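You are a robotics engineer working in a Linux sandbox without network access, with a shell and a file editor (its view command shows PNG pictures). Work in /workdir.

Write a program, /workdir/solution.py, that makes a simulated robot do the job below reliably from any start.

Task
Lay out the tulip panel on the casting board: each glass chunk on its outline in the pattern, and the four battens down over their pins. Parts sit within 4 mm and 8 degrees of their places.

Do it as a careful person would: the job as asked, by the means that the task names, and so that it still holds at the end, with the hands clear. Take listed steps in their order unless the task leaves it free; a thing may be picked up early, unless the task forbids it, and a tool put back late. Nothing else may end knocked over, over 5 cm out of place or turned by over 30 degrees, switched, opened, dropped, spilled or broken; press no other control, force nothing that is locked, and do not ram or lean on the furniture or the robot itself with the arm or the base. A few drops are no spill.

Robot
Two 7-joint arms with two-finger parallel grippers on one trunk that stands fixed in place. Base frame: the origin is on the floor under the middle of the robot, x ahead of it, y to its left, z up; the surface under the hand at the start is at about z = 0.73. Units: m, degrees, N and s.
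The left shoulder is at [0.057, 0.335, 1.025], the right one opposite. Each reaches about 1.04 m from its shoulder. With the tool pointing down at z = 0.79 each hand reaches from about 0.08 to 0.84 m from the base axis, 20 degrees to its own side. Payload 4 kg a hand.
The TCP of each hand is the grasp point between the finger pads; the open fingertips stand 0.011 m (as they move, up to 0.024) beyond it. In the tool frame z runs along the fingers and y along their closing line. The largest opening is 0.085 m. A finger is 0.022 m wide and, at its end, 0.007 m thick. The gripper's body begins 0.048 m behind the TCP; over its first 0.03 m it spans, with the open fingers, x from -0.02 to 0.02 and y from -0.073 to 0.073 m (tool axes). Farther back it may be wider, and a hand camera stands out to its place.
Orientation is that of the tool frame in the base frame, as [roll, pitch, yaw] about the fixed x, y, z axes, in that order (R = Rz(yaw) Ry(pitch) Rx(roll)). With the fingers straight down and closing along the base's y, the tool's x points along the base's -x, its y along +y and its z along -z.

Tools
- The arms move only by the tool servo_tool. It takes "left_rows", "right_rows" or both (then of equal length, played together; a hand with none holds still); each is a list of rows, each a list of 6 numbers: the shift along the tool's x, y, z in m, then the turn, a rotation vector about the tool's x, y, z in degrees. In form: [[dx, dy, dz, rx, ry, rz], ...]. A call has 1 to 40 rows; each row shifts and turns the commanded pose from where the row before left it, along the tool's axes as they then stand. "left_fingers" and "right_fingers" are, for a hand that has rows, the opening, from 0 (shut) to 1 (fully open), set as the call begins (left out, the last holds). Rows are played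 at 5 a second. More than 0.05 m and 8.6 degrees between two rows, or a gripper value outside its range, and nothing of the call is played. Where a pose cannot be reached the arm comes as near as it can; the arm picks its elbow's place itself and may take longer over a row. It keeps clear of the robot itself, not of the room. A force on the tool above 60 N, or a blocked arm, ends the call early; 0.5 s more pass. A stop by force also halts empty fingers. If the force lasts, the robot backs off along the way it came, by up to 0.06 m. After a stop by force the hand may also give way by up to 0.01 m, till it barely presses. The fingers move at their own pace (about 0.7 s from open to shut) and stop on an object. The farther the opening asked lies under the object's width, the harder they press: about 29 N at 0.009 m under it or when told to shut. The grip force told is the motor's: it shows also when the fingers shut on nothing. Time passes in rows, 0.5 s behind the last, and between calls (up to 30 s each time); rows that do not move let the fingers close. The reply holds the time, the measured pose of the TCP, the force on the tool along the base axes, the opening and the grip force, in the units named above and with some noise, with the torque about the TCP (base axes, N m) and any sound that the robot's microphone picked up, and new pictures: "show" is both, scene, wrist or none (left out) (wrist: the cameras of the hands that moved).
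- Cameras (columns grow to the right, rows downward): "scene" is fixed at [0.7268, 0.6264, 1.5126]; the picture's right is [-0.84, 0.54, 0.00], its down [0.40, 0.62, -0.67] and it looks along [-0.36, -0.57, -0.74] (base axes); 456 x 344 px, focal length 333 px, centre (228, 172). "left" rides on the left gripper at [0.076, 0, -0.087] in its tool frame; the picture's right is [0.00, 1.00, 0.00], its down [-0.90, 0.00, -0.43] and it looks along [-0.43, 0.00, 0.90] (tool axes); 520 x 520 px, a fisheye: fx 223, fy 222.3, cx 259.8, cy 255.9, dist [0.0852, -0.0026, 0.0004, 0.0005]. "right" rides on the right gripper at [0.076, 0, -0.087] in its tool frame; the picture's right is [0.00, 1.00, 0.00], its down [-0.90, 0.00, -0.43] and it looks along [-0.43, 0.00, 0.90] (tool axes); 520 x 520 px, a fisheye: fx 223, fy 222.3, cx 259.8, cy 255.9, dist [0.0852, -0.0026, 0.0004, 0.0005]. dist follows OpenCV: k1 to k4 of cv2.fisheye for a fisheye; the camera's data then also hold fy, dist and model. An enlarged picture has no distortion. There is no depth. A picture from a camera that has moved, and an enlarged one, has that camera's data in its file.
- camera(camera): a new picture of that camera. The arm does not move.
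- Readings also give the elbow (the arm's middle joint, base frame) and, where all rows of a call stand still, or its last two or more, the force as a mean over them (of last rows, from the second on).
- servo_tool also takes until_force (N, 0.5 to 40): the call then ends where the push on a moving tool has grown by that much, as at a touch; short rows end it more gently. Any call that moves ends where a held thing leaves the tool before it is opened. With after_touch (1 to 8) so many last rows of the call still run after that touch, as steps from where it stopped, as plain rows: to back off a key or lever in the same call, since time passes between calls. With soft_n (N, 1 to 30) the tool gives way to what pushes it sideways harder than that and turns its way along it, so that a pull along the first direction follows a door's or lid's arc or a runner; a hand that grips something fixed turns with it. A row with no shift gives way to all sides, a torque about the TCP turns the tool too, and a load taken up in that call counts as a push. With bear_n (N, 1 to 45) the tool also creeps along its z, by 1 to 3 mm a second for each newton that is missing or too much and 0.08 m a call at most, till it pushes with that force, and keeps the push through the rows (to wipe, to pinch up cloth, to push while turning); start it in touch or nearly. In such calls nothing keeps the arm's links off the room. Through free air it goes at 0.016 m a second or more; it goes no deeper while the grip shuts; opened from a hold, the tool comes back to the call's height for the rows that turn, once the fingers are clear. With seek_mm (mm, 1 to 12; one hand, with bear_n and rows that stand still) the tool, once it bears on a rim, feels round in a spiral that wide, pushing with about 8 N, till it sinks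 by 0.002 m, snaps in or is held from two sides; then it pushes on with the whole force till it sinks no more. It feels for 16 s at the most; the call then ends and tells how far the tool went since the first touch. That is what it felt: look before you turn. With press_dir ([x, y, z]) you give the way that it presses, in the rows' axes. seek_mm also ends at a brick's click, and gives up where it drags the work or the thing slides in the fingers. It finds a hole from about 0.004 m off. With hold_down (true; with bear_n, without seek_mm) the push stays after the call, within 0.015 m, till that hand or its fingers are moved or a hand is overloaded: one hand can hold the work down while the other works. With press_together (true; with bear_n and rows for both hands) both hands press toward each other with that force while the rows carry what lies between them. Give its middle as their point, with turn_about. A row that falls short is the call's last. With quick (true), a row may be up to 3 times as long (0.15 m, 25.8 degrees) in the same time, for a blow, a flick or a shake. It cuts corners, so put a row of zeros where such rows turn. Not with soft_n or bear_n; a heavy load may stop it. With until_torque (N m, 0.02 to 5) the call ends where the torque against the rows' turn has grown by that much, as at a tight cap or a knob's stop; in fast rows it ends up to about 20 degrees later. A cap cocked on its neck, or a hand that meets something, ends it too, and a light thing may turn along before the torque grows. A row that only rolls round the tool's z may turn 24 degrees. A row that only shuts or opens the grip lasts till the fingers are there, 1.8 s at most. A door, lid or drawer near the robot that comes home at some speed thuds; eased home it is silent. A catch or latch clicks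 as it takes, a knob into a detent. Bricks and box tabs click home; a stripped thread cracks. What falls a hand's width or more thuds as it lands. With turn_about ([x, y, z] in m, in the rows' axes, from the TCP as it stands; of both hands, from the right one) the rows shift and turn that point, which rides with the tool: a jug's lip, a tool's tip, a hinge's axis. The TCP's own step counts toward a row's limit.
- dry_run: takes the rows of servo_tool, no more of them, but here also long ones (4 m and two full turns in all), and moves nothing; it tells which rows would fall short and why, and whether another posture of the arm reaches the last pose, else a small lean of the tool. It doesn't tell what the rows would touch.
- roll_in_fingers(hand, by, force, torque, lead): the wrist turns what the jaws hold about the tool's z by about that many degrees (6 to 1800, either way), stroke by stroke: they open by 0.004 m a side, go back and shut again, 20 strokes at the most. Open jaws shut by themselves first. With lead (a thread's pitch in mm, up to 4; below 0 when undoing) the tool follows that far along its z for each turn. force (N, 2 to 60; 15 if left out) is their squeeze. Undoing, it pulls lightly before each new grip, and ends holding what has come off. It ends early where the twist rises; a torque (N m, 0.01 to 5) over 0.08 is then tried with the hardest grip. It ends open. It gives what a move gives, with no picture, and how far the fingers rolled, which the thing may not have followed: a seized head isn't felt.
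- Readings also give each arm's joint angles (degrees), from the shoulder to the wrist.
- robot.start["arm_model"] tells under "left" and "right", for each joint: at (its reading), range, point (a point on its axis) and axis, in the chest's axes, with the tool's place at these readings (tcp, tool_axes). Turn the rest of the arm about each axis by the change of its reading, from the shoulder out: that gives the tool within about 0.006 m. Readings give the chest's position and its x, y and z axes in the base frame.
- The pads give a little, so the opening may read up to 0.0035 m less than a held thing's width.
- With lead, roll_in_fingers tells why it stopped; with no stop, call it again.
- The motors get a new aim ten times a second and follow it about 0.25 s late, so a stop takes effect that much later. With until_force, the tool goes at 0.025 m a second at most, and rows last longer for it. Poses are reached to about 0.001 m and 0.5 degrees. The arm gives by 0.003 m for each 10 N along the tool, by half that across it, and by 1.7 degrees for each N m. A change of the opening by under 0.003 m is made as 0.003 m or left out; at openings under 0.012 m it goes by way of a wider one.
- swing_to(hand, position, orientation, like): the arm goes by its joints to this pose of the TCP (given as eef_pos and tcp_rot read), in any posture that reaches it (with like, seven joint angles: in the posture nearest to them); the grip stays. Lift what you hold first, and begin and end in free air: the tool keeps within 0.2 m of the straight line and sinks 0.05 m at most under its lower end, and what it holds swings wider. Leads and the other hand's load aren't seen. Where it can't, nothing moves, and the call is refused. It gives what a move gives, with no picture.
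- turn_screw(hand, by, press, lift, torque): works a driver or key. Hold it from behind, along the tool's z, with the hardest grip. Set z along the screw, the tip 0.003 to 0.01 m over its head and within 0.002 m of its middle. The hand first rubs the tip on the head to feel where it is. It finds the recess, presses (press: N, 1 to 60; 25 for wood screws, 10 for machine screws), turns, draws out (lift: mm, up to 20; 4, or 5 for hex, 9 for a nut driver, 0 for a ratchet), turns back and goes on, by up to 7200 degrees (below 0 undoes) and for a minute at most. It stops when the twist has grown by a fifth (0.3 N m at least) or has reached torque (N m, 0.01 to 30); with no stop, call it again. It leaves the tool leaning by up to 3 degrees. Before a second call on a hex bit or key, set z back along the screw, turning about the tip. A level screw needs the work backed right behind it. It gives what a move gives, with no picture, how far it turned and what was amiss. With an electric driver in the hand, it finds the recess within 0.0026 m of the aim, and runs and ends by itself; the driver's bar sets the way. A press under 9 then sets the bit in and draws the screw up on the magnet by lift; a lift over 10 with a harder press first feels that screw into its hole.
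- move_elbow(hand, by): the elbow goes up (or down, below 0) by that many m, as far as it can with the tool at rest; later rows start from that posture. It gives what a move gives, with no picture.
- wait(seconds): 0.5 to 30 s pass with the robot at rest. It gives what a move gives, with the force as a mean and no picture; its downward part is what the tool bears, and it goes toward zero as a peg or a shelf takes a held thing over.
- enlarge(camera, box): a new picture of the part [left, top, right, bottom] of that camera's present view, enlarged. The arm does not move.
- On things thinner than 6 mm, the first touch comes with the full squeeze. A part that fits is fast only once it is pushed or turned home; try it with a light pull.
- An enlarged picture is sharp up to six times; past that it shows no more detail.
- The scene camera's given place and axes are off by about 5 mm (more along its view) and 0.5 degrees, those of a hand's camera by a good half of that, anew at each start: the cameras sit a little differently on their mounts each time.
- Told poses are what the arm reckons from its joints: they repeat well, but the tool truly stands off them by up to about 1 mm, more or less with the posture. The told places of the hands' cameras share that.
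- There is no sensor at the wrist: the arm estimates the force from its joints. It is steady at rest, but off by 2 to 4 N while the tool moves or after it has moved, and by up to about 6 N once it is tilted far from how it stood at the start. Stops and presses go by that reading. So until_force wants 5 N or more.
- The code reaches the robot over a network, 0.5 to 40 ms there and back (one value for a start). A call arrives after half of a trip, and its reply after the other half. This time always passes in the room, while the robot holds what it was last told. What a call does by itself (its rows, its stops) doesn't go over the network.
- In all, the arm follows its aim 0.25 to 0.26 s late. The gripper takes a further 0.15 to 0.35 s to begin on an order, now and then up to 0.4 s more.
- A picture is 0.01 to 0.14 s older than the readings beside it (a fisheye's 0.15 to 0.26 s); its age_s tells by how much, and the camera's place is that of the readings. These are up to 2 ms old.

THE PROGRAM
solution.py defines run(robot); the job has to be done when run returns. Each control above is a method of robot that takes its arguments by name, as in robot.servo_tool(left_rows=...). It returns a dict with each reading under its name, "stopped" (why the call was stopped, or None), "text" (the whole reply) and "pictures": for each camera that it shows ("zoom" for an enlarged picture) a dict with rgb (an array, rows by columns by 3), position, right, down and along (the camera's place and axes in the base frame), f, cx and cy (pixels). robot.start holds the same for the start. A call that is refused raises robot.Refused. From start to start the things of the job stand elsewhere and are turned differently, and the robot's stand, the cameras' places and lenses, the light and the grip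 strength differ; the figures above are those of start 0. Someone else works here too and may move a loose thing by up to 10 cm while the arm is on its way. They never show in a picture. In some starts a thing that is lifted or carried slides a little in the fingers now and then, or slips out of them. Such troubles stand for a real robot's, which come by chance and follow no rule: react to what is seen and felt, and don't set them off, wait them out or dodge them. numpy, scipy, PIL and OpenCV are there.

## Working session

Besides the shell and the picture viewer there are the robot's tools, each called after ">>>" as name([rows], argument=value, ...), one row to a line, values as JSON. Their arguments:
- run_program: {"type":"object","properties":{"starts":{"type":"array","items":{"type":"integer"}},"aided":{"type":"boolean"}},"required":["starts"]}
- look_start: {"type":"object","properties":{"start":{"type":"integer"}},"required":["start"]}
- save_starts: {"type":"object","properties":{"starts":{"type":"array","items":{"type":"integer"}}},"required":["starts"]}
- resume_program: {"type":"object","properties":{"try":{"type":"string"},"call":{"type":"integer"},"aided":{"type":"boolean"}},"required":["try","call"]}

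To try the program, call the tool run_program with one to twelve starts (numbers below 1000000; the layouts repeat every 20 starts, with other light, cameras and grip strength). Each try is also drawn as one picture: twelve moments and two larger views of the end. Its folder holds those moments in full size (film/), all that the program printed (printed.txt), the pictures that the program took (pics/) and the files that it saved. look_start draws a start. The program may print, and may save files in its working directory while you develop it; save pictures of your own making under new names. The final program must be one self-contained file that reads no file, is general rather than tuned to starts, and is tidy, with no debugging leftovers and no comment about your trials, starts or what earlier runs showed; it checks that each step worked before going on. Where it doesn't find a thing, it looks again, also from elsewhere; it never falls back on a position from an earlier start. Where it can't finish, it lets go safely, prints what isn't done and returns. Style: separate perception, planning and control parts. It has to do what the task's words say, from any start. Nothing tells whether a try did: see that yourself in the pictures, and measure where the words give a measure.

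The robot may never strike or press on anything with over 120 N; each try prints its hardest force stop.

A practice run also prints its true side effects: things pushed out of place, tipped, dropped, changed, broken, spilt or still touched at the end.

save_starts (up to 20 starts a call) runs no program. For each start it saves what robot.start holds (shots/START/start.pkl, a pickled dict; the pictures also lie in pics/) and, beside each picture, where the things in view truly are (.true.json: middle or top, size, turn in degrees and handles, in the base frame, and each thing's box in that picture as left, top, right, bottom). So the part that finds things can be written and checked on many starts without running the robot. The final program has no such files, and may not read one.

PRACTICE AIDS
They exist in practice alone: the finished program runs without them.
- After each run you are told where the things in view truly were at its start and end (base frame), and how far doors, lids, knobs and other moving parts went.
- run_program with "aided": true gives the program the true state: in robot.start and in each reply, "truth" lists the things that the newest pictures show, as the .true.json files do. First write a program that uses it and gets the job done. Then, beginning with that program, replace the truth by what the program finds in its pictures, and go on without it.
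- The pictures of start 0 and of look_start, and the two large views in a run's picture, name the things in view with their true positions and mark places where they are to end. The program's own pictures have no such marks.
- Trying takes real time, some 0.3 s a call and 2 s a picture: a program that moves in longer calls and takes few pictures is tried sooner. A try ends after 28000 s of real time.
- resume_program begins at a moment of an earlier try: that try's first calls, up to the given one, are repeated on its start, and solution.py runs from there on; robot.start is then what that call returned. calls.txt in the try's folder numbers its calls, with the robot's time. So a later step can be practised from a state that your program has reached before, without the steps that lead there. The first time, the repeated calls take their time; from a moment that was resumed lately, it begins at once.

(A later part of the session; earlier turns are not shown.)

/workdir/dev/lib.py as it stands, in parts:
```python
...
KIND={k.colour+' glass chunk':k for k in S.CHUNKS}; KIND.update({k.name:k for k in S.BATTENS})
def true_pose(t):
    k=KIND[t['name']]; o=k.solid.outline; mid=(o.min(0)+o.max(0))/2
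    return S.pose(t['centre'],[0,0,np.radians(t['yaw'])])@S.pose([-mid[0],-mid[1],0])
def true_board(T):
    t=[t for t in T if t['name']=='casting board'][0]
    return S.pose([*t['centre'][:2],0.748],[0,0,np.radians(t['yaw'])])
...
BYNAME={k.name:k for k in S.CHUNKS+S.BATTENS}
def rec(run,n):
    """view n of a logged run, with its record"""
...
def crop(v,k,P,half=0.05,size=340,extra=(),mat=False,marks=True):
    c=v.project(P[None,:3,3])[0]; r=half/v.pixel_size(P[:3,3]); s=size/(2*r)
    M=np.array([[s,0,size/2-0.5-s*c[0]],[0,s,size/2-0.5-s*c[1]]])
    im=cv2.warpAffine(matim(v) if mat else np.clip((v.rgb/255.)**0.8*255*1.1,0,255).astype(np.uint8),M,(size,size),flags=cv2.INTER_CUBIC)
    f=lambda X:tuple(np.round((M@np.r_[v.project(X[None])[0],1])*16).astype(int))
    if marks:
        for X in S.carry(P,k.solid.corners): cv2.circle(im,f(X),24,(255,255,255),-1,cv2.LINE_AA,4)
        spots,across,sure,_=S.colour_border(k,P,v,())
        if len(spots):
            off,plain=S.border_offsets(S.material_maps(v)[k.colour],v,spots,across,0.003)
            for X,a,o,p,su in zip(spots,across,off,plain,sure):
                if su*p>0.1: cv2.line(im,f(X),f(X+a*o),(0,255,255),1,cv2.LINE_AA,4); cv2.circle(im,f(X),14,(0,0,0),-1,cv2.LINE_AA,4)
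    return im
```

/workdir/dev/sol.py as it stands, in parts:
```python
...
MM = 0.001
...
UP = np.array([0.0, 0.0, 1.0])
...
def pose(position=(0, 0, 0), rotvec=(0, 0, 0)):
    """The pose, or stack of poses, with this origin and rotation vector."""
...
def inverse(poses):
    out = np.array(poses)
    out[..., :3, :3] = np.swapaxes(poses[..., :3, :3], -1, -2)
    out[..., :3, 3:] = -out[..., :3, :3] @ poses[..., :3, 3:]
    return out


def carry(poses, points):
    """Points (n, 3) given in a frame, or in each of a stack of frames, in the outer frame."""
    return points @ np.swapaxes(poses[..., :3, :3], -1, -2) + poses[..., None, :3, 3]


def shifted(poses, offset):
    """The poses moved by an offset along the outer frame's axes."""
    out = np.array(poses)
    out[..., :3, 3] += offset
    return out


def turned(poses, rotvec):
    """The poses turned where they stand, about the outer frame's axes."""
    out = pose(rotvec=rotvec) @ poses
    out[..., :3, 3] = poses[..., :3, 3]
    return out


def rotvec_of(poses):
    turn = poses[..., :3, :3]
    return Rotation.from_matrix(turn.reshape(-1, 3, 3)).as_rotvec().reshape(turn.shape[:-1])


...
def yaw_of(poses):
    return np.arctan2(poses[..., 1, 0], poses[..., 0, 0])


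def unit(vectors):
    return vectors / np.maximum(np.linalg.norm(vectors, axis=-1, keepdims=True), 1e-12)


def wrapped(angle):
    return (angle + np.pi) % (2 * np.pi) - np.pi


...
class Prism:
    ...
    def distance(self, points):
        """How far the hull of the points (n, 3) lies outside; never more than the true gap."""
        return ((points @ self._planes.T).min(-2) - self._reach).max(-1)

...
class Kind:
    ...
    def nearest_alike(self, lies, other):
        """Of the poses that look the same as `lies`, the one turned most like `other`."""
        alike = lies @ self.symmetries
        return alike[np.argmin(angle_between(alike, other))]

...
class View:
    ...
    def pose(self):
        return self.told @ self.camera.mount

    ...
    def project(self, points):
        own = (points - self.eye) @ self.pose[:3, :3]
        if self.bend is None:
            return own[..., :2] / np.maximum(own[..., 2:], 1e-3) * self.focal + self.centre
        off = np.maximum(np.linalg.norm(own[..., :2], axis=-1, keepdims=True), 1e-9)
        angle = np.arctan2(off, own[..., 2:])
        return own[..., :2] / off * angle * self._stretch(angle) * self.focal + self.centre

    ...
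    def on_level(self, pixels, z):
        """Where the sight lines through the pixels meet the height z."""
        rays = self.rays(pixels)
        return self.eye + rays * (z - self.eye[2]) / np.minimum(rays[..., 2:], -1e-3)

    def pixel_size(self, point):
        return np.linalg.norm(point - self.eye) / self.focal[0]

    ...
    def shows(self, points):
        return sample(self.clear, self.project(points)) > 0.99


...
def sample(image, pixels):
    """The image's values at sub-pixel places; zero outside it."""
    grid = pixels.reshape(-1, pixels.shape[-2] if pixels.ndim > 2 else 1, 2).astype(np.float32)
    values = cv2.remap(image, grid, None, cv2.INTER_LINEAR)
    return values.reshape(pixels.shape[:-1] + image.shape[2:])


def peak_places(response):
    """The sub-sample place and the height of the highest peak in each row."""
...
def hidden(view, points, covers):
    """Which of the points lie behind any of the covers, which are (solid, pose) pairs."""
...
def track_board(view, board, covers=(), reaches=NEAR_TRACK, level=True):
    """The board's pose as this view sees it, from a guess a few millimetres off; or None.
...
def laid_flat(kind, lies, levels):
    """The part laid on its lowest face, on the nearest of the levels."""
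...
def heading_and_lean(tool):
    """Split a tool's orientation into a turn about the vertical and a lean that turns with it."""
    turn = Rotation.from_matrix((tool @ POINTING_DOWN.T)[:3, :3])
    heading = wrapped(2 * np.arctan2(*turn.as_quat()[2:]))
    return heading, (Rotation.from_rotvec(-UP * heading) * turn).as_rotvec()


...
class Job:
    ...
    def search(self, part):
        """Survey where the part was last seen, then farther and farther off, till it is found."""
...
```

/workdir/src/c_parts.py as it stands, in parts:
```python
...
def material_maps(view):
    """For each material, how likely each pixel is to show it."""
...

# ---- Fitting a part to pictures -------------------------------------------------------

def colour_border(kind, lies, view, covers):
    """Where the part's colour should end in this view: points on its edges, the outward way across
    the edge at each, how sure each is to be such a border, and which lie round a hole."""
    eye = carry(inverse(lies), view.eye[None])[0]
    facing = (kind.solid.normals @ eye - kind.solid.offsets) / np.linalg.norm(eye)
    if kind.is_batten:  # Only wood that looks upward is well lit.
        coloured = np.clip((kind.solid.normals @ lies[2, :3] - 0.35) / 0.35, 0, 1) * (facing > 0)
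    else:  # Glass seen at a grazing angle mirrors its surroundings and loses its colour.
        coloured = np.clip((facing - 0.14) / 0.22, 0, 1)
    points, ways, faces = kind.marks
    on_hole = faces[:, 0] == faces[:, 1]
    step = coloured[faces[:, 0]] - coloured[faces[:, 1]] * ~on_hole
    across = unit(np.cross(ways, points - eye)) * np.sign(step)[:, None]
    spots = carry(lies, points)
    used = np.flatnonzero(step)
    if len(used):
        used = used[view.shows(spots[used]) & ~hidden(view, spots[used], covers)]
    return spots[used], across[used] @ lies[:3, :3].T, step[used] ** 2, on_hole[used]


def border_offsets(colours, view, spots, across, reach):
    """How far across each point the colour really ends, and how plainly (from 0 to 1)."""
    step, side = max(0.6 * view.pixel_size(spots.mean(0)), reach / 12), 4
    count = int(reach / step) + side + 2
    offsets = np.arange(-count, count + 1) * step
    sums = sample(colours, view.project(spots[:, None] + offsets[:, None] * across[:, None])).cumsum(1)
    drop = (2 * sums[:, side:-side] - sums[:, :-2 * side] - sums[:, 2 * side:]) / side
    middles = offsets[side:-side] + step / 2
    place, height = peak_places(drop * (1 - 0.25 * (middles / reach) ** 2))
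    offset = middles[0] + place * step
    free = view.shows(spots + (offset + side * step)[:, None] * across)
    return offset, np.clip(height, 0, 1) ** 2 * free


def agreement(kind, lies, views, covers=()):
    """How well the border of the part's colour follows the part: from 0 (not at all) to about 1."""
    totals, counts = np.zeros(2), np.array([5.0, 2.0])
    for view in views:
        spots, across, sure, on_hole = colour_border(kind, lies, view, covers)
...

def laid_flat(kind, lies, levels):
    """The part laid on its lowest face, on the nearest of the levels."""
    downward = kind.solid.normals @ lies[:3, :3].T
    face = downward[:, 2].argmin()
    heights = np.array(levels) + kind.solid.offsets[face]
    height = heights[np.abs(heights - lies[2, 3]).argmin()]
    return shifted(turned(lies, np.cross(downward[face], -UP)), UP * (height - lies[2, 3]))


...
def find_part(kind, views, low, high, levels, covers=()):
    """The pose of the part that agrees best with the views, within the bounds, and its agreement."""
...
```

View /workdir/view/a.png

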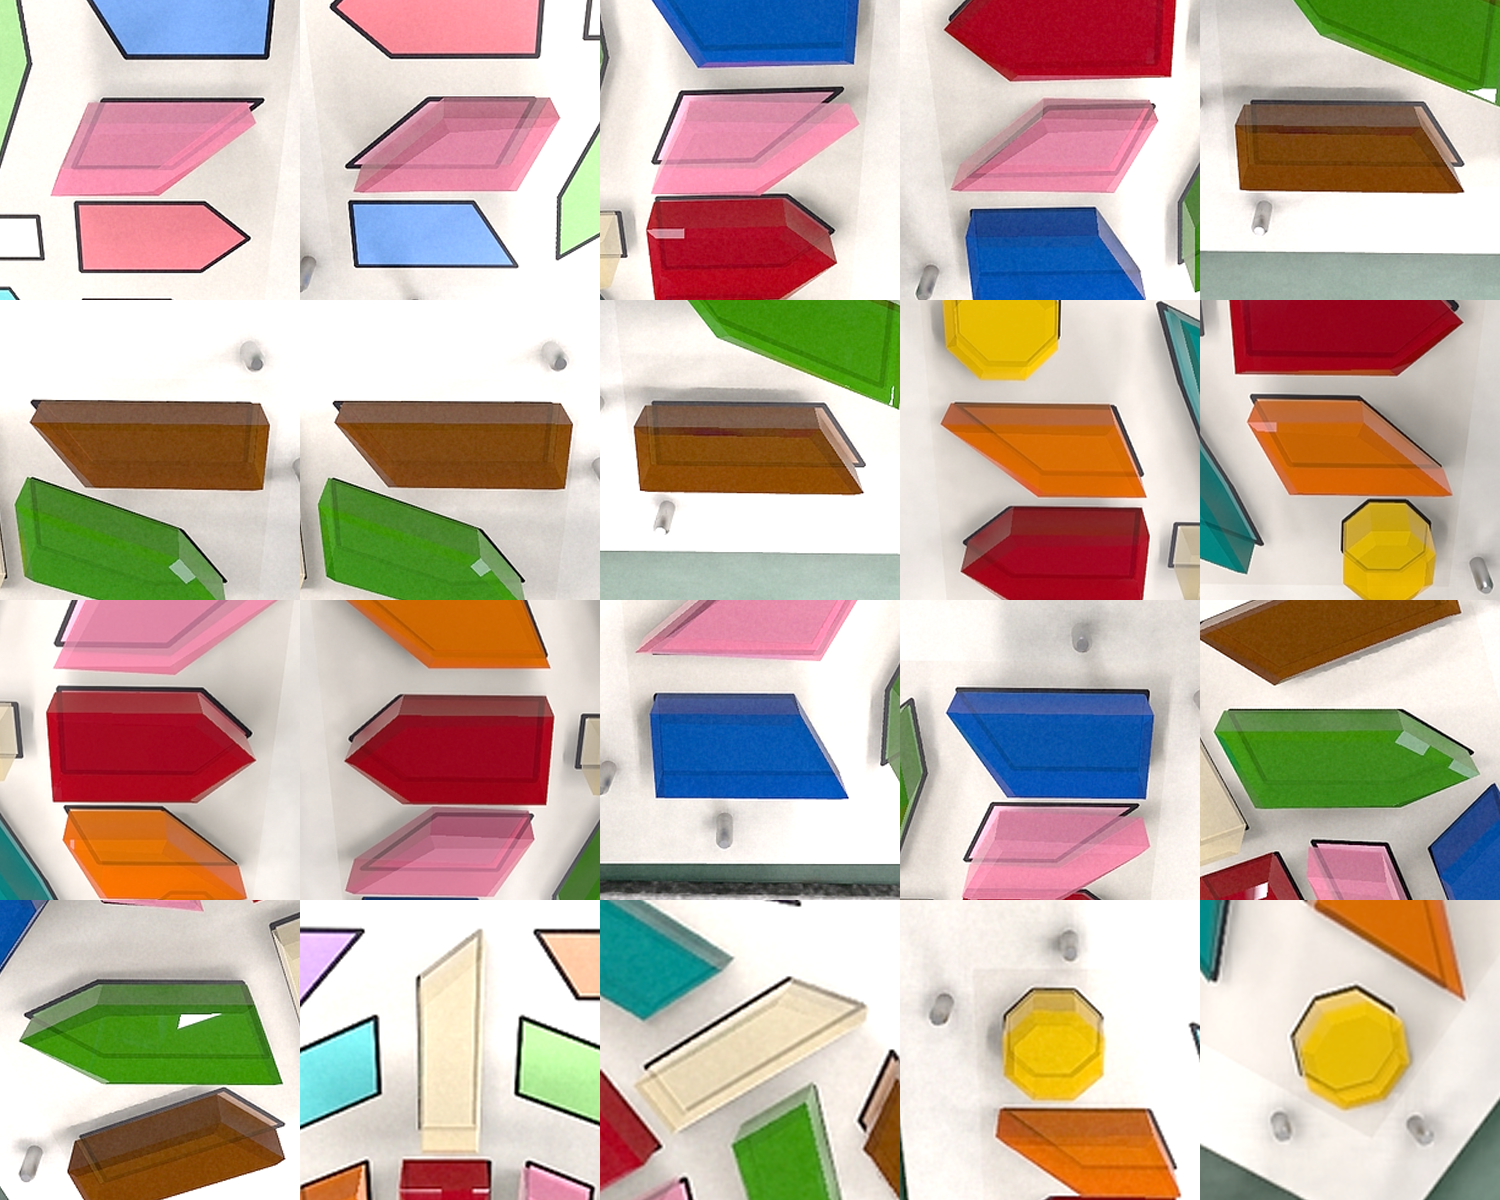

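```bash
cd /workdir; cp -r src dev/src_v1; python - <<'E'
import re
s=open('src/c_parts.py').read()
a=s.index('# ---- Fitting a part to pictures'); b=s.index('def laid_flat')
new='''# ---- Fitting a part to pictures -------------------------------------------------------

def visible_edges(kind, lies, view, covers):
    """Where this view should show the part's edges: points on them, the outward way across the edge
    at each, how far each is to be trusted, and which lie round a hole."""
    eye = carry(inverse(lies), view.eye[None])[0]
    facing = (kind.solid.normals @ eye - kind.solid.offsets) / np.linalg.norm(eye)
    shown = np.clip(facing / 0.25, 0, 1)  # A face seen at a grazing angle is hard to make out.
    if kind.is_batten:  # Wood that looks upward is lit better, so the edges of the top all show.
        shown *= np.clip(0.4 + 0.8 * kind.solid.normals @ lies[2, :3], 0.4, 1)
    points, ways, faces = kind.marks
    on_hole = faces[:, 0] == faces[:, 1]
    step = shown[faces[:, 0]] - shown[faces[:, 1]] * ~on_hole
    across = unit(np.cross(ways, points - eye)) * np.sign(step)[:, None]
    spots = carry(lies, points)
    used = np.flatnonzero(np.abs(step) > 0.3)
    if len(used):
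        used = used[view.shows(spots[used]) & ~hidden(view, spots[used], covers)]
    spots, trust = spots[used], step[used] ** 2
    if not kind.is_batten:  # The line printed round a chunk's place blurs an edge that is near it.
        behind = view.eye + (spots - view.eye) * (view.board[2, 3] - view.eye[2]) / (spots - view.eye)[:, 2:]
        printed = carry(inverse(view.board @ kind.places[0]), behind)[:, None] * (1, 1, 0)
        trust[kind.solid.distance(printed) < 2.5 * MM] *= 0.2
    return spots, across[used] @ lies[:3, :3].T, trust, on_hole[used]


def inner_pixels(kind, lies, view):
    """Pixels well within the part's top."""
    return view.project(carry(lies, kind.marks[0][::3] * 0.5) + UP * 6 * MM)


def likeness(kind, lies, view, pixels):
    """How like the part's top the pixels look; a plain edge makes a difference of 1 or more."""
    if "shades" not in view.cache:
        rgb = cv2.GaussianBlur(view.rgb.astype(np.float32), (0, 0), 0.7)
        view.cache["shades"] = rgb - 0.6 * rgb.mean(2, keepdims=True)
    own = np.median(sample(view.cache["shades"], inner_pixels(kind, lies, view)), axis=0)
    return -1.6 * np.log(np.linalg.norm(sample(view.cache["shades"], pixels) - own, axis=-1) + 10)


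def edge_offsets(kind, lies, view, spots, across, reach):
    """How far across each point the edge really is, and how plain it is (from 0 to 1).

    A wide search goes by the part's material, a narrow one by how the part looks in this view.
    """
    step, side = max(0.6 * view.pixel_size(lies[:3, 3]), reach / 12), 4
    count = int(reach / step) + side + 2
    offsets = np.arange(-count, count + 1) * step
    pixels = view.project(spots[:, None] + offsets[:, None] * across[:, None])
    sums = (sample(material_maps(view)[kind.colour], pixels) if reach > FINE[0]
            else likeness(kind, lies, view, pixels)).cumsum(1)
    drop = (2 * sums[:, side:-side] - sums[:, :-2 * side] - sums[:, 2 * side:]) / side
    middles = offsets[side:-side] + step / 2
    place, height = peak_places(np.tanh(drop) * (1 - 0.4 * (middles / reach) ** 2))
    offset = middles[0] + place * step
    free = view.shows(spots + (offset + side * step)[:, None] * across)
    return offset, np.clip(height / 0.7, 0, 1) ** 2 * free


def agreement(kind, lies, views, covers=()):
    """How well the pictures show the part at this pose: from 0 (not at all) to about 1."""
    totals, counts, material = np.zeros(2), np.array([4.0, 2.0]), []
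    for view in views:
        spots, across, trust, on_hole = visible_edges(kind, lies, view, covers)
        if len(spots):
            slack = 0.3 * MM + 1.5 * view.pixel_size(lies[:3, 3])
            offset, plain = edge_offsets(kind, lies, view, spots, across, min(2 * slack, FINE[0]))
            totals += np.bincount(on_hole, trust * plain * np.exp(-(offset / slack) ** 2), 2)
            counts += np.bincount(on_hole, trust, 2)
            material.append(sample(material_maps(view)[kind.colour], inner_pixels(kind, lies, view)).mean())
    edges = totals[0] / counts[0]
    # A batten's holes tell its top from its side.
    edges += 0.4 * (totals[1] - 0.4 * edges * (counts[1] - 2)) / counts[1]
    return edges * min(1, max(material, default=0) / 0.5)


TILT_DOUBT = 0.05
FREE, LEVEL = np.ones(6), np.array([1, 1, 0, 0, 0, 1])
ROUGH, FINE = np.array([10, 6]) * MM, np.array([5, 3, 2, 2]) * MM


def fit_part(kind, lies, views, covers=(), reaches=FINE, freedom=FREE, axes=np.eye(3)):
    """Move the part till its edges lie on those in the pictures, looked for within each reach.

    `freedom` marks the shifts and turns, along the columns of `axes`, that are allowed.
    """
    basis = np.kron(np.eye(2), axes) * freedom * np.repeat([1, 1 / (30 * MM)], 3)
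    for reach in reaches:
        rows, offsets, weights = [], [], []
        for view in views:
            spots, across, trust, _ = visible_edges(kind, lies, view, covers)
            if len(spots):
                offset, plain = edge_offsets(kind, lies, view, spots, across, reach)
                motion = np.hstack([across, np.cross(spots - lies[:3, 3], across)]) @ basis
                rows.append(np.column_stack([motion, trust]))  # Blur swells or shrinks a shape.
                offsets.append(offset)
                weights.append(plain * trust * MM / max(view.pixel_size(lies[:3, 3]), 0.4 * MM))
        if not rows:
            break
        rows, offsets, weights = np.vstack(rows), np.hstack(offsets), np.hstack(weights)
        damping = np.diag([0.1] * 6 + [weights.sum() * (1 if reach > 3 * MM else 0.1) + 1])
        change = np.zeros(7)
        for tolerance in reach * np.array([1, 0.5, 0.35, 0.25]):
            trust = weights / (1 + ((rows @ change - offsets) / tolerance) ** 2)
            change = np.linalg.solve(rows.T * trust @ rows + damping, rows.T * trust @ offsets)
        change = basis @ change[:6]
        lies = turned(shifted(lies, change[:3]), change[3:])
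    return lies


'''
open('src/c_parts.py','w').write(s[:a]+new+s[b:])
l=open('dev/lib.py').read()
l=l.replace("S.colour_border(k,P,v,())","S.visible_edges(k,P,v,())").replace("S.border_offsets(S.material_maps(v)[k.colour],v,spots,across,0.003)","S.edge_offsets(k,P,v,spots,across,0.003)")
open('dev/lib.py','w').write(l)
E
cat > dev/t_study.py <<'E'
from lib import *
import re,os
cv2.setNumThreads(1)
def cases(runs):
    for run in runs:
        run=os.path.basename(run)
        if os.path.exists(f'/workdir/runs/{run}/studies.txt'):
            for l in open(f'/workdir/runs/{run}/studies.txt'):
                name,nums,c=eval(l); yield run,name,nums
        else:
            for l in open(f'/workdir/runs/{run}/log.txt'):
                m=re.search(r'find (\w+ \w+) v(\d+),(\d+) ',l)
                if m: yield run,m[1],[int(m[2]),int(m[3])]
def bbmid(k,P):
    o=k.solid.outline; mid=(o.min(0)+o.max(0))/2; return S.carry(P,np.array([[*mid,0]]))[0]
def nearest_truth(k,V,c):
    ts=[t for v in V for t in v.d['truth'] if KIND.get(t['name']) is k]
    return min(ts,key=lambda t:np.linalg.norm(c-t['centre'])) if ts else None
def errs(k,P,t):
    A=k.nearest_alike(P,S.pose(t['centre'],[0,0,np.radians(t['yaw'])]))
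    tilt=min(np.degrees(np.arccos(np.clip((P@k.symmetries)[:,2,2],-1,1))),key=lambda a:abs(a-t['tilt']))
    return np.r_[(bbmid(k,A)-t['centre'])*1000,np.degrees(S.wrapped(S.yaw_of(A)-np.radians(t['yaw']))) if t['tilt']<50 else 0,tilt-t['tilt']]
def aim(V): return np.mean([v.on_level(v.centre[None],0.755)[0] for v in V],0)
def covers_of(V,k,c): return [(s,P) for s,P in V[0].covers if not (s is k.solid and np.linalg.norm(P[:3,3]-c)<0.02)]
if __name__=='__main__':
    E=[];SC=[];T=[]
    for run,name,nums in cases(sum([sorted(glob.glob('/workdir/runs/'+a+'*')) for a in sys.argv[1:]],[])):
        V=[rec(run,n) for n in nums]; k=BYNAME[name]
        if not V: continue
        c=aim(V); t=nearest_truth(k,V,c)
        r=0.06+k.radius; t0=time.time()
        cov=covers_of(V,k,c)
        if k.is_batten and not V[0].covers: cov=[(KIND[q['name']].solid,true_pose(q)) for q in V[0].d['truth'] if q['name'] in KIND and q['centre']!=t['centre']]
        P,sc=S.find_part(k,V,c[:2]-r,c[:2]+r,S.LEVELS,cov); T.append(time.time()-t0)
        there=t is not None and np.linalg.norm(c-t['centre'])<0.08
        if not there: print(run,name,nums,f'ABSENT {sc:.2f}'); continue
        if P is None: print(run,name,nums,'NONE'); continue
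        e=errs(k,P,t); bad=(np.abs(e)>[1.8,1.8,1.3,2.5,2.5]).any() or (t['tilt']==0 and e[4]>0.1)
        if bad or sc<0.6: print(run,name,nums,f'{sc:.2f} t{t["tilt"]}',e.round(1),'BAD'*bool(bad))
        E.append(e); SC.append(sc)
    print(len(E),'median',np.median(E,0),'mad',np.median(np.abs(E-np.median(E,0)),0),'scores',np.percentile(SC,[0,10,50,90]),'time',np.mean(T))
E
cd dev; python -c "import lib"; (python t_study.py 011 > /tmp/a.txt & python t_study.py 015_start4[58] 015_start5 > /tmp/b.txt; wait); cat /tmp/a.txt /tmp/b.txt
```

```text
011_start0 orange chunk [22, 23] 0.58 t0 [-0.7 -0.1  0.  -0.8  0. ] 
011_start0 yellow chunk [37, 38] 0.54 t0 [-1.  -0.3  0.   0.5  0. ] 
011_start0 yellow chunk [40, 41] 0.54 t0 [-1.1  0.   0.  -1.9  0. ] 
011_start0 cream chunk [45, 46] 0.52 t0 [-0.7 -0.5 -0.  -0.7  0. ] 
011_start0 purple chunk [80, 81] 0.56 t11 [-1.  -0.2 -1.  -0.3 -0.3] 
011_start0 orange chunk [89, 90] 0.59 t0 [ 0.1 -0.3 -1.1 -0.9  5. ] BAD
011_start0 pink chunk [99, 100] 0.74 t0 [ 0.8  0.2  0.9 -0.5  2.2] BAD
011_start0 short batten [109, 110] 0.48 t0 [ 0.   1.2  0.3 -0.1 75.5] BAD
011_start0 short batten [112, 113] 0.47 t0 [ 0.8  1.1  0.4 -0.5 75.2] BAD
011_start0 short batten [117, 118] 1.02 t0 [ 1.  -0.1  0.8 -0.6  0.6] BAD
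011_start0 long batten [132, 133] 0.96 t0 [0.4 0.2 1.  0.  0.6] BAD
011_start0 long batten [147, 148] 0.99 t0 [ 0.7  0.1  0.7 -0.4  0.6] BAD
011_start0 orange chunk [261, 262] 0.67 t0 [ 0.6  0.5 -1.5 -0.1  1.2] BAD
011_start0 blue chunk [268, 269] 0.81 t0 [-1.6 -1.3 -1.  -0.3  1.9] BAD
011_start0 yellow chunk [270, 271] 0.58 t0 [-0.2 -1.1 -0.1 46.4 89.6] BAD
011_start1 pink chunk [15, 16] 0.55 t0 [-0.8 -0.  -1.8  0.6  4. ] BAD
011_start1 pink chunk [20, 21] 0.76 t0 [-0.9 -1.1 -1.5 -0.1  1.1] BAD
011_start1 pink chunk [22, 23] 0.71 t0 [-0.7 -1.1 -1.5 -0.1  1.5] BAD
011_start1 orange chunk [27, 28] 0.68 t0 [-0.2 -0.6 -2.1  0.4  1.1] BAD
011_start1 red chunk [32, 33] 0.74 t0 [-0.3 -0.2 -2.4  0.3  1.2] BAD
011_start1 blue chunk [37, 38] 0.80 t0 [-0.6 -1.  -1.6  0.   0.8] BAD
011_start1 yellow chunk [42, 43] 0.59 t0 [-0.6  0.1 -2.1 -5.   1.5] BAD
011_start1 cream chunk [47, 48] 0.51 t0 [-0.7 -0.1 -0.   0.2  0. ] 
011_start1 green chunk [52, 53] 0.70 t0 [-0.3  0.1 -2.1 -0.3  1.4] BAD
011_start1 teal chunk [57, 58] 0.70 t0 [-0.2  0.2 -1.7  0.4  0.6] BAD
011_start1 brown chunk [62, 63] 0.83 t0 [-0.2 -0.7 -2.2  0.1  0.8] BAD
011_start1 brown chunk [67, 68] 0.78 t0 [-0.7 -0.3 -2.3  0.2  1.1] BAD
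011_start1 brown chunk [72, 73] ABSENT 0.24
011_start1 brown chunk [77, 78] 0.76 t0 [-1.1  0.4 -1.6  0.2  1.3] BAD
011_start1 pink chunk [79, 80] 0.63 t0 [-0.2 -0.8 -1.9 -0.6  2.1] BAD
011_start1 red chunk [83, 84] 0.72 t0 [ 0.3  0.3 -0.6  0.2  2.3] BAD
011_start1 blue chunk [85, 86] 0.80 t0 [-0.1  0.  -2.6 -0.   0.4] BAD
011_start1 green chunk [90, 91] 0.76 t0 [-0.8 -0.2 -2.   0.4  1.7] BAD
011_start1 brown chunk [95, 96] ABSENT 0.16
011_start1 brown chunk [100, 101] 0.82 t0 [-1.2  0.1 -2.6  0.2  1.1] BAD
011_start1 brown chunk [105, 106] ABSENT 0.16
011_start1 brown chunk [110, 111] 0.78 t0 [-1.   0.2 -2.5  0.3  1.6] BAD
011_start1 brown chunk [118, 119] 0.81 t0 [-0.8  0.1 -1.8  0.1  1.1] BAD
011_start1 brown chunk [123, 124] 0.80 t0 [-0.6  0.1 -1.7  0.2  1. ] BAD
011_start1 purple chunk [128, 129] 0.71 t0 [-0.7  0.3 -2.   0.3  1. ] BAD
011_start1 purple chunk [135, 136] 0.75 t0 [ 0.1  0.4 -1.7  0.4  0.4] BAD
011_start1 pink chunk [140, 141] 0.59 t0 [-0.4 -0.8 -2.5 -0.7  2.9] BAD
011_start1 orange chunk [142, 143] 0.70 t0 [ 1.2  0.1 -1.3 -0.7  1.3] BAD
011_start1 pink chunk [144, 145] 0.66 t0 [-0.1 -1.1 -1.8 -0.6  1.3] BAD
011_start1 pink chunk [148, 149] 0.65 t0 [-0.6 -1.  -1.5 -0.5  2.7] BAD
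011_start1 orange chunk [150, 151] 0.69 t0 [ 1.1  0.1 -1.6 -0.5  1.1] BAD
011_start1 pink chunk [152, 153] 0.62 t0 [-0.6 -1.  -1.2 -0.6  2.8] BAD
011_start1 green chunk [160, 161] 0.74 t0 [-0.6 -0.7 -2.2  0.2  0.9] BAD
011_start1 teal chunk [165, 166] 0.76 t0 [ 0.8  0.5 -0.8  0.5  2.3] BAD
011_start1 brown chunk [167, 168] 0.84 t0 [-0.7 -0.8 -2.5  0.5  1.2] BAD
011_start1 brown chunk [172, 173] ABSENT 0.17
011_start1 brown chunk [177, 178] 0.82 t0 [-0.5 -0.1 -2.5  0.5  0.8] BAD
011_start1 yellow chunk [179, 180] 0.69 t0 [-0.6 -0.8 -1.5 42.7 86.8] BAD
011_start1 brown chunk [184, 185] 0.81 t0 [-0.3 -0.6 -1.8  0.3  0.9] BAD
011_start1 brown chunk [189, 190] 0.81 t0 [-0.8  0.7 -1.4  0.5  0.9] BAD
011_start1 brown chunk [194, 195] 0.78 t0 [-0.4 -0.4 -1.8  0.3  1.1] BAD
011_start1 teal chunk [196, 197] 0.77 t0 [ 0.5  0.3 -1.1  0.4  2.8] BAD
011_start1 brown chunk [204, 205] 0.81 t0 [-0.3 -0.2 -1.9  0.3  0.9] BAD
011_start1 brown chunk [209, 210] ABSENT 0.20
011_start1 brown chunk [214, 215] 0.44 t0 [  4.1   2.  -10.6   1.    6.2] BAD
011_start1 teal chunk [220, 221] 0.77 t0 [ 0.7  0.6 -1.1  0.4  2.4] BAD
011_start1 long batten [251, 252] 0.98 t2 [-0.4 -1.2 -2.   0.1  1.6] BAD
011_start1 long batten [259, 260] ABSENT 1.14
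011_start1 long batten [270, 271] 1.04 t0 [-0.5 -0.6 -1.7 -0.1  0.6] BAD
011_start1 long batten [277, 278] 1.02 t0 [-1.  -0.2 -2.1 -0.1  0.7] BAD
011_start1 long batten [280, 281] 1.04 t0 [-0.7 -0.5 -1.5 -0.1  0.5] BAD
011_start1 long batten [288, 289] 0.53 t6 [-18.8   9.4 -31.   -3.9  -6. ] BAD
95 median [-0.23  0.06 -0.8  -0.07  0.64] mad [0.53 0.32 0.8  0.4  0.64] scores [0.44 0.57 0.76 1.03] time 3.4437880279994246
015_start45 yellow chunk [21, 22] 0.58 t0 [-0.8  1.4  0.  -3.3  0. ] BAD
015_start45 cream chunk [23, 24] 0.50 t0 [-0.9  1.4 -0.   0.2  0. ] 
015_start48 green chunk [17, 18] 0.69 t0 [ 0.  -0.9 -1.1  0.5  1.5] BAD
015_start48 blue chunk [23, 24] 0.74 t0 [-0.4 -0.2 -0.9 -0.2  0.3] BAD
015_start48 brown chunk [25, 26] 0.65 t0 [-0.7 -0.6 -1.3 -0.7  1.3] BAD
015_start50 green chunk [17, 18] 0.59 t12 [-0.8  0.6  1.3  0.3 -1.1] 
015_start50 pink chunk [19, 20] 0.74 t34 [-0.2  0.9  1.5  0.1 -0.9] BAD
015_start50 short batten [31, 32] 0.99 t0 [ 0.2 -0.4  0.8 -0.5  0.4] BAD
015_start53 green chunk [15, 16] 0.63 t0 [-1.1  2.1  1.2 -0.   1.2] BAD
015_start53 pink chunk [17, 18] 0.75 t22 [-1.   1.3  1.4  0.9 -0.7] BAD
015_start53 yellow chunk [23, 24] 0.59 t0 [-0.8  1.5  0.  -3.5  0. ] BAD
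015_start53 cream chunk [25, 26] 0.59 t0 [-0.9  1.9 -0.  -0.2  0. ] BAD
015_start53 blue chunk [29, 30] 0.72 t0 [-0.4  1.8  0.   0.3  0. ] BAD
015_start55 purple chunk [19, 20] 0.75 t0 [ 1.2 -0.3 -1.  -0.2  0.5] BAD
015_start55 yellow chunk [23, 24] 0.59 t0 [ 1.2  0.   0.  -2.1  0. ] 
44 median [-0.39  0.67  0.    0.01  0.  ] mad [0.51 0.7  0.   0.24 0.  ] scores [0.5  0.59 0.72 1.01] time 2.675203101201491
```

```bash
cd /workdir/dev; grep calibrated ../runs/011*/log.txt ../runs/015*/log.txt | cut -c9-; cat > t1.py <<'E'
from t_study import *
for R in ('011_start0','011_start1','015_start45','015_start48','015_start50','015_start53','015_start55'):
  out={}
  for run,name,nums in list(cases([R]))[:14]:
    V=[rec(run,n) for n in nums]; k=BYNAME[name]; c=aim(V); t=nearest_truth(k,V,c)
    if len(V)<2 or t is None or t['tilt'] or k.is_batten: continue
    P=true_pose(t); P=S.laid_flat(k,P,S.LEVELS)
    Q=[S.fit_part(k,P,[v],(),S.FINE,S.LEVEL) for v in V]
    d=(Q[0][:3,3]-Q[1][:3,3])/2
    F=[S.fit_part(k,q,[v],(),S.FINE,np.array([1,1,1,0,0,1])) for v,q in zip(V,Q)]
    out.setdefault(V[0].d['hand'],[]).append([*(d@V[0].d['tool'][:3,:2]*1000),*[(f[2,3]-P[2,3])*1000 for f in F]])
  for h in out: print(R,h,np.array(out[h]).mean(0),np.array(out[h]).std(0),len(out[h]))
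E
python t1.py
```

```text
011_start0/log.txt:   32 r  24 c9   calibrated right [0.9 2.1 1.6] [-0.31, -0.07, 0.06] [1.03, 1.01, 0.96] [429.  -69.8 748. ] y-94.19 err[-0.   0.2]
011_start0/log.txt:  131 r  86 c24  calibrated left [ 1.3 -3.2  1.6] [-0.27, -0.31, 0.48] [1.06, 1.0, 0.94] [427.3 -70.4 748.1] y-94.23 err[-1.7 -0.4]
011_start1/log.txt:   30 r  23 c9   calibrated right [ 0.4 -2.   6.6] [-0.42, 0.16, -0.05] [1.03, 1.0, 0.97] [491.4  -3.7 748.3] y-89.01 err[ 0.4 -0.7]
011_start1/log.txt:  129 r  84 c24  calibrated left [-1.   0.5  4.2] [-0.16, 0.08, -0.42] [1.03, 1.0, 0.97] [490.6  -3.5 748.2] y-88.92 err[-0.4 -0.5]
015_start43/log.txt:   43 r  27 c9   calibrated right [ 2.7 -0.5  5.1] [-0.15, 0.11, 0.16] [1.02, 1.0, 0.98] [407.6  28.8 748.2] y-177.28 err[-0.4 -0.2]
015_start43/log.txt:   97 r  66 c25  calibrated left [-2.   1.7  3.8] [-0.2, 0.26, 0.18] [1.0, 1.01, 0.99] [408.7  28.8 748.1] y-177.06 err[ 0.7 -0.2]
015_start45/log.txt:   38 r  22 c9   calibrated right [ 0.8 -3.  -2. ] [-0.26, -0.32, 0.19] [1.07, 1.01, 0.92] [425.2 -89.1 748. ] y-172.28 err[ 0.2 -0.1]
015_start45/log.txt:   89 r  57 c27  calibrated left [-2.6  1.3 -1.2] [-0.19, -0.11, -0.0] [1.05, 1.01, 0.94] [424.5 -87.8 747.9] y-172.23 err[-0.5  1.2]
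015_start48/log.txt:   46 r  27 c11  calibrated right [ 0.7 -3.7 -1.9] [-0.17, 0.15, -0.23] [1.1, 1.01, 0.89] [520.2 -80.4 748. ] y11.41 err[-0.8 -1.4]
015_start48/log.txt:   88 r  55 c26  calibrated left [ 0.4  0.1 -2.4] [-0.06, -0.34, -0.45] [1.06, 1.02, 0.91] [521.5 -80.2 747.9] y11.25 err[ 0.5 -1.2]
015_start50/log.txt:   38 r  22 c9   calibrated right [-2.3 -4.9  3.5] [-0.65, -0.08, 0.23] [1.01, 0.99, 1.0] [ 447.8 -169.7  748.2] y12.20 err[ 0.8 -0.7]
015_start50/log.txt:   89 r  58 c27  calibrated left [1.7 2.  3. ] [0.01, 0.49, -0.12] [1.02, 1.0, 0.98] [ 447.6 -168.9  748.1] y12.53 err[0.6 0.1]
015_start53/log.txt:   38 r  22 c9   calibrated right [-0.9  0.   1.3] [-0.42, 0.0, -0.03] [1.05, 1.0, 0.94] [ 555.4 -123.6  748.1] y8.20 err[1.4 0.4]
015_start53/log.txt:   80 r  55 c24  calibrated left [ 1.1 -1.9 -3.9] [0.02, 0.02, 0.01] [1.02, 1.01, 0.98] [ 553.9 -123.1  747.9] y8.51 err[-0.1  0.9]
015_start55/log.txt:   36 r  22 c9   calibrated right [3.2 0.2 3.6] [-0.18, 0.22, 0.44] [1.02, 0.99, 0.99] [475.9 -95.4 748.2] y174.05 err[-0.1  0.6]
015_start55/log.txt:   80 r  57 c24  calibrated left [ 1.6  1.7 -0.5] [-0.24, -0.01, 0.18] [1.04, 1.0, 0.95] [477.5 -95.6 747.9] y173.85 err[1.5 0.4]
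011_start0 right [-0.27  0.22 -0.99 -0.61] [0.24 0.22 0.35 0.91] 2
011_start0 left [-0.09  0.05 -1.91 -2.21] [0.14 0.22 1.41 1.5 ] 10
011_start1 left [ 0.87  0.47 -1.09 -1.03] [0.17 0.19 2.63 1.12] 13
011_start1 right [0. 0. 0. 0.] [0. 0. 0. 0.] 1
015_start45 left [-0.25  0.3   0.28 -0.33] [0.19 0.09 1.58 0.61] 6
015_start48 left [ 0.34  0.27 -1.23 -1.64] [0.1  0.11 0.52 1.11] 5
015_start50 left [ 0.01  0.15 -0.44 -0.56] [0.19 0.19 0.97 0.56] 4
015_start53 left [-0.    0.22 -1.53 -1.45] [0.34 0.15 0.87 1.02] 6
015_start55 left [ 0.22  0.15 -1.12 -3.31] [0.18 0.07 0.98 3.52] 5
```

```bash
cd /workdir/dev; cat > t1.py <<'E'
from t_study import *
run=sys.argv[1]; rows=[]; data=[]
N=len(glob.glob(f'/workdir/runs/{run}/views/*'))
last=rec(run,20)
for n in range(1,min(N,110)):
    v=rec(run,n)
    if v.d['hand']!='left' or v.bend is not None: continue
    v.camera=last.camera
    B=true_board(v.d['truth']) if any(t['name']=='casting board' for t in v.d['truth']) else None
    if B is None or np.linalg.norm(aim([v])-B[:3,3])>0.15: continue
    B=last.d['board']
    b=S.track_board(v,B,v.covers,S.WIDE_TRACK,False); b2=S.track_board(v,B,v.covers,S.WIDE_TRACK,True)
    if b is None or b2 is None: continue
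    a=aim([v]); own=S.carry(S.inverse(B),a[None])*(1,1,0)
    d=(S.carry(b,own)-S.carry(B,own))[0]; T=v.d['tool'][:3,:3]
    print(n,v.d['stack'][-1:],f"f{v.focal[0]:.0f} dist{np.linalg.norm(v.eye-a)*1000:.0f} head{np.degrees(S.heading_and_lean(v.d['tool'])[0]):.0f}",'world',(d*1000).round(1),'tool',(d@T*1000).round(1),'rot',np.degrees(S.rotvec_of(b@S.inverse(B))@T).round(2))
E
python t1.py 011_start1
```

```text
8 ['calibrate'] f251 dist227 head45 world [-0.2  0.5  1.2] tool [-0.2  0.5 -1.2] rot [0.11 0.02 0.  ]
9 ['calibrate'] f251 dist228 head135 world [-0.3  0.8  1. ] tool [-0.7 -0.4 -1. ] rot [ 0.06  0.15 -0.15]
10 ['calibrate'] f251 dist228 head-135 world [-0.2  0.1 -0.1] tool [-0.1 -0.2  0.1] rot [-0.16 -0.02  0.09]
11 ['calibrate'] f251 dist227 head-45 world [-1.   1.1 -0.4] tool [1.5 0.1 0.4] rot [-0.02 -0.11  0.09]
19 ['check'] f295 dist215 head-178 world [-0.  -0.   0.1] tool [-0.   0.  -0.1] rot [0.04 0.05 0.  ]
20 ['study'] f434 dist180 head-89 world [-0.2  1.  -0.1] tool [ 1.  -0.2  0.1] rot [-0.02 -0.24  0.04]
21 ['study'] f434 dist180 head91 world [-1.1 -0.1 -0.2] tool [0.1 1.1 0.2] rot [ 0.01  0.24 -0.25]
22 ['study'] f434 dist180 head91 world [-1.  -0.3  0.2] tool [ 0.3  1.1 -0.2] rot [ 0.02  0.27 -0.12]
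23 ['study'] f434 dist180 head-89 world [-0.   1.2  0.1] tool [ 1.2 -0.  -0.1] rot [ 0.01 -0.25  0.08]
24 ['pick'] f367 dist197 head-179 world [ 0.2 -0.1  0.2] tool [ 0.2  0.1 -0.2] rot [-0.28  0.05 -0.24]
26 ['check'] f295 dist216 head-179 world [ 0.2 -0.2  0. ] tool [ 0.2  0.2 -0. ] rot [ 0.02  0.12 -0.03]
31 ['check'] f295 dist215 head-179 world [-0.3 -0.  -0.2] tool [-0.3 -0.   0.2] rot [-0.19  0.07 -0.1 ]
36 ['check'] f295 dist216 head-179 world [-0.5 -0.1 -0.5] tool [-0.5  0.1  0.5] rot [-0.11  0.04 -0.08]
41 ['check'] f295 dist217 head1 world [-1.1  1.1  0.3] tool [ 1.   1.1 -0.3] rot [ 0.14  0.14 -0.15]
46 ['check'] f295 dist208 head91 world [-1.1 -0.3  0.4] tool [ 0.3  1.1 -0.4] rot [ 0.34  0.05 -0.11]
51 ['check'] f295 dist217 head1 world [-1.3  0.8 -0.2] tool [1.3 0.8 0.2] rot [ 0.14 -0.02 -0.16]
56 ['check'] f295 dist218 head-110 world [ 0.   0.5 -0.4] tool [ 0.5 -0.2  0.4] rot [-0.18 -0.1  -0.07]
61 ['check'] f295 dist218 head117 world [-0.6 -0.7 -0.5] tool [0.4 0.9 0.5] rot [ 0.04 -0.01 -0.09]
66 ['check'] f295 dist217 head-89 world [-0.3  1.7  0.6] tool [ 1.7 -0.2 -0.6] rot [ 0.24 -0.15 -0.06]
67 ['study'] f434 dist183 head-179 world [ 0.6 -0.4  0.4] tool [ 0.6  0.4 -0.4] rot [0.29 0.81 0.06]
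69 ['survey'] f329 dist289 head60 world [-1.2 -0.1 -0.4] tool [0.7 1.  0.4] rot [ 0.01  0.06 -0.07]
70 ['survey'] f329 dist288 head180 world [-0.1 -0.   0.3] tool [-0.1  0.  -0.3] rot [ 0.01  0.06 -0.16]
71 ['survey'] f329 dist290 head-60 world [-0.6 -0.  -0.2] tool [ 0.3 -0.6  0.2] rot [-0.09 -0.13 -0.1 ]
77 ['study'] f434 dist181 head1 world [-1.1  1.4 -0.1] tool [1.  1.4 0.1] rot [ 0.19 -0.3  -0.23]
78 ['study'] f434 dist182 head-179 world [-0.1 -0.3 -0.1] tool [-0.1  0.3  0.1] rot [0.09 0.5  0.16]
79 ['study'] f434 dist182 head-91 world [ 0.   1.2 -0. ] tool [1.2 0.  0. ] rot [ 0.05 -0.25 -0.  ]
80 ['study'] f434 dist182 head89 world [-1.  -0.8 -0. ] tool [ 0.8  1.  -0. ] rot [ 0.05 -0.06  0.02]
85 ['study'] f434 dist180 head91 world [-0.9 -0.6  0.3] tool [ 0.6  0.9 -0.3] rot [0.33 0.34 0.01]
87 ['pick'] f367 dist199 head1 world [-1.1  1.2  0.4] tool [ 1.   1.2 -0.4] rot [ 0.02  0.11 -0.26]
89 ['check'] f295 dist216 head2 world [-1.3  1.  -0. ] tool [1.3 1.  0. ] rot [ 0.04  0.21 -0.18]
90 ['study'] f434 dist186 head-21 world [-1.4  1.2  0.6] tool [ 1.7  0.7 -0.6] rot [ 0.17  0.12 -0.35]
91 ['study'] f434 dist186 head159 world [-0.2  0.  -0.4] tool [-0.1  0.   0.4] rot [-0.02  0.24  0.06]
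92 ['survey'] f329 dist289 head-180 world [-0.3  0.4 -0.5] tool [-0.3 -0.4  0.5] rot [ 0.13 -0.06  0.05]
93 ['survey'] f329 dist290 head-60 world [-0.4  0.7 -0.3] tool [0.8 0.  0.3] rot [-0.04 -0.1  -0.06]
94 ['survey'] f329 dist290 head60 world [-1.6 -0.2 -0.1] tool [1.  1.3 0.1] rot [ 0.03  0.02 -0.2 ]
100 ['study'] f434 dist184 head180 world [ 0.1 -0.1  0.2] tool [ 0.1  0.1 -0.2] rot [0.03 0.63 0.12]
101 ['study'] f434 dist185 head-0 world [-1.8  0.4  0.5] tool [ 1.8  0.4 -0.5] rot [ 0.03  0.11 -0.35]
102 ['survey'] f329 dist291 head-60 world [-0.2  0.3 -0.1] tool [ 0.3 -0.   0.1] rot [-0.05 -0.19 -0.07]
103 ['survey'] f329 dist288 head180 world [ 0.2  0.4 -0.3] tool [ 0.2 -0.4  0.3] rot [0.07 0.09 0.08]
104 ['survey'] f329 dist290 head60 world [-0.8  0.1  0.4] tool [ 0.3  0.7 -0.4] rot [ 0.02 -0.02 -0.23]
```

```bash
cd /workdir/dev; cat > t1.py <<'E'
from t_study import *
def show(run,ns):
  last=rec(run,20)
  for n in ns:
    v=rec(run,n); v.camera=last.camera; B=last.d['board']
    out=[]
    for rim in (1,0):
        keep=S.MARK_POINTS.copy()
        if not rim: S.MARK_POINTS[S.MARK_ON_RIM]+=10
        b=S.track_board(v,B,v.covers,S.WIDE_TRACK,False); S.MARK_POINTS[:]=keep
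        a=aim([v]); own=S.carry(S.inverse(B),a[None])*(1,1,0)
        out.append(((S.carry(b,own)-S.carry(B,own))[0]@v.d['tool'][:3,:3]*1000).round(1) if b is not None else None)
    print(n,v.d['stack'][-1:],out,(v.d['tool'][:3,3]*1000).round(), (S.inverse(v.d['tool'])@v.told)[:3,3]*1000)
show('011_start1',[8,9,10,11,19,20,21,41,46,66])
E
python t1.py; sed -n 1,20p ../runs/011_start1/log.txt | cut -c1-120; ls ../runs/011_start1; sed -n 15,30p ../runs/011_start1/calls.txt | cut -c1-200
```

```text
8 ['calibrate'] [array([-0.2,  0.5, -1.2]), array([-0.2,  0.4, -1.3])] [438.   5. 877.] [ 77.     0.94 -86.33]
9 ['calibrate'] [array([-0.7, -0.4, -1. ]), array([-0.7, -0.3, -1. ])] [544.   6. 878.] [ 75.31   0.91 -86.6 ]
10 ['calibrate'] [array([-0.1, -0.2,  0.1]), array([-0. , -0.1, -0.2])] [476. -12. 878.] [ 75.8  -0.7 -86.4]
11 ['calibrate'] [array([1.5, 0.1, 0.4]), array([ 1.5,  0.1, -0. ])] [506. -13. 877.] [ 77.43  -0.76 -86.27]
19 ['check'] [array([-0. ,  0. , -0.1]), array([ 0.1, -0.1, -0.1])] [550.  42. 867.] [ 75.09  -0.28 -86.37]
20 ['study'] [array([ 1. , -0.2,  0.1]), array([ 1.1, -0.2, -0.1])] [532.  43. 835.] [ 76.62  -1.29 -86.13]
21 ['study'] [array([0.1, 1.1, 0.2]), array([ 0.1,  1.1, -0. ])] [532.  39. 835.] [ 76.38   1.23 -86.28]
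41 ['check'] [array([ 1. ,  1.1, -0.3]), array([ 1.1,  0.9, -0.6])] [521.  83. 867.] [ 77.3    0.57 -86.87]
46 ['check'] [array([ 0.3,  1.1, -0.4]), array([ 0.3,  1. , -0. ])] [ 554. -106.  860.] [ 76.24   1.12 -86.54]
66 ['check'] [array([ 1.7, -0.2, -0.6]), array([ 2.3, -0.4, -1.8])] [422.  82. 867.] [ 76.56  -1.46 -86.41]
   30 r  23 c9   calibrated right [ 0.4 -2.   6.6] [-0.42, 0.16, -0.05] [1.03, 1.0, 0.97] [491.4  -3.7 748.3] y-89.01 er
   30 r  23 c9   survey [ 0.5 -0.3  0.7]
   65 r  37 c15    find cream chunk v5,6,7 0.22 at[ 362 -358  733] t92/0 err[ -76.9 -604.5  -17.6] y-18
   73 r  37 c15    find brown chunk v5,6,7 0.17 at[ 534 -345  752] t91/0 err[  54.1 -543.3    2.7] y-172
   79 r  37 c15    find long batten v5,6,7 0.98 at[ 489 -212  752] t0/0 err[ 1.4 -0.1  0. ] y0
   83 r  37 c15    find long batten v5,6,7 0.94 at[ 493 -312  752] t0/0 err[ 1.4 -0.1  0. ] y0
   86 r  37 c15    find short batten v5,6,7 0.99 at[ 399 -266  752] t0/0 err[1.7 0.1 0. ] y0
   89 r  37 c15    find short batten v5,6,7 0.93 at[ 488 -380  752] t0/0 err[ 1.2 -0.3  0. ] y-0
  129 r  84 c24  calibrated left [-1.   0.5  4.2] [-0.16, 0.08, -0.42] [1.03, 1.0, 0.97] [490.6  -3.5 748.2] y-88.92 err
  129 r  84 c24  survey [0.5 0.3 0.7]
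  149 r  98 c30    find pink chunk v12,13,14 0.75 at[583 384 751] t0/0 err[0.3 0.9 0. ] y-0
  153 r  98 c30    find orange chunk v12,13,14 0.84 at[374 196 748] t1/0 err[-0.7 -1.7 -2.6] y0
  156 r  98 c30    find red chunk v12,13,14 0.81 at[381 327 749] t1/0 err[-1.3 -0.6 -2.5] y0
  160 r  98 c30    find blue chunk v12,13,14 0.81 at[593 198 750] t2/0 err[ 0.8 -0.7 -1.5] y0
  162 r  98 c30    find yellow chunk v12,13,14 0.73 at[483 295 751] t0/0 err[-0.2  0.2  0. ] y-7
  165 r  98 c30    find cream chunk v12,13,14 0.71 at[435 249 749] t0/0 err[-0.4 -0.5 -1.7] y-0
  169 r  98 c30    find green chunk v12,13,14 0.82 at[466 400 749] t1/0 err[-0.7  0.7 -2. ] y-1
  173 r  98 c30    find teal chunk v12,13,14 0.84 at[573 275 751] t0/0 err[ 0.5  0.9 -0. ] y1
  176 r  98 c30    find brown chunk v12,13,14 0.58 at[487 199 749] t1/0 err[ 0.1 -1.1 -2.1] y1
  180 r  98 c30    find purple chunk v12,13,14 0.83 at[383 392 749] t2/0 err[-1.2  0.4 -2.4] y1
calls.txt
film
film.png
log.txt
pics
printed.txt
solution.py
views
15 37.2 s enlarge
16 69.8 s servo_tool
17 73.9 s servo_tool
18 74.0 s enlarge
19 77.3 s servo_tool
20 77.3 s enlarge
21 80.8 s servo_tool
22 80.8 s enlarge
23 84.2 s servo_tool
24 84.2 s enlarge
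25 87.5 s servo_tool
26 87.5 s enlarge
27 94.5 s servo_tool
28 94.5 s enlarge
29 98.5 s servo_tool
30 98.5 s enlarge
```

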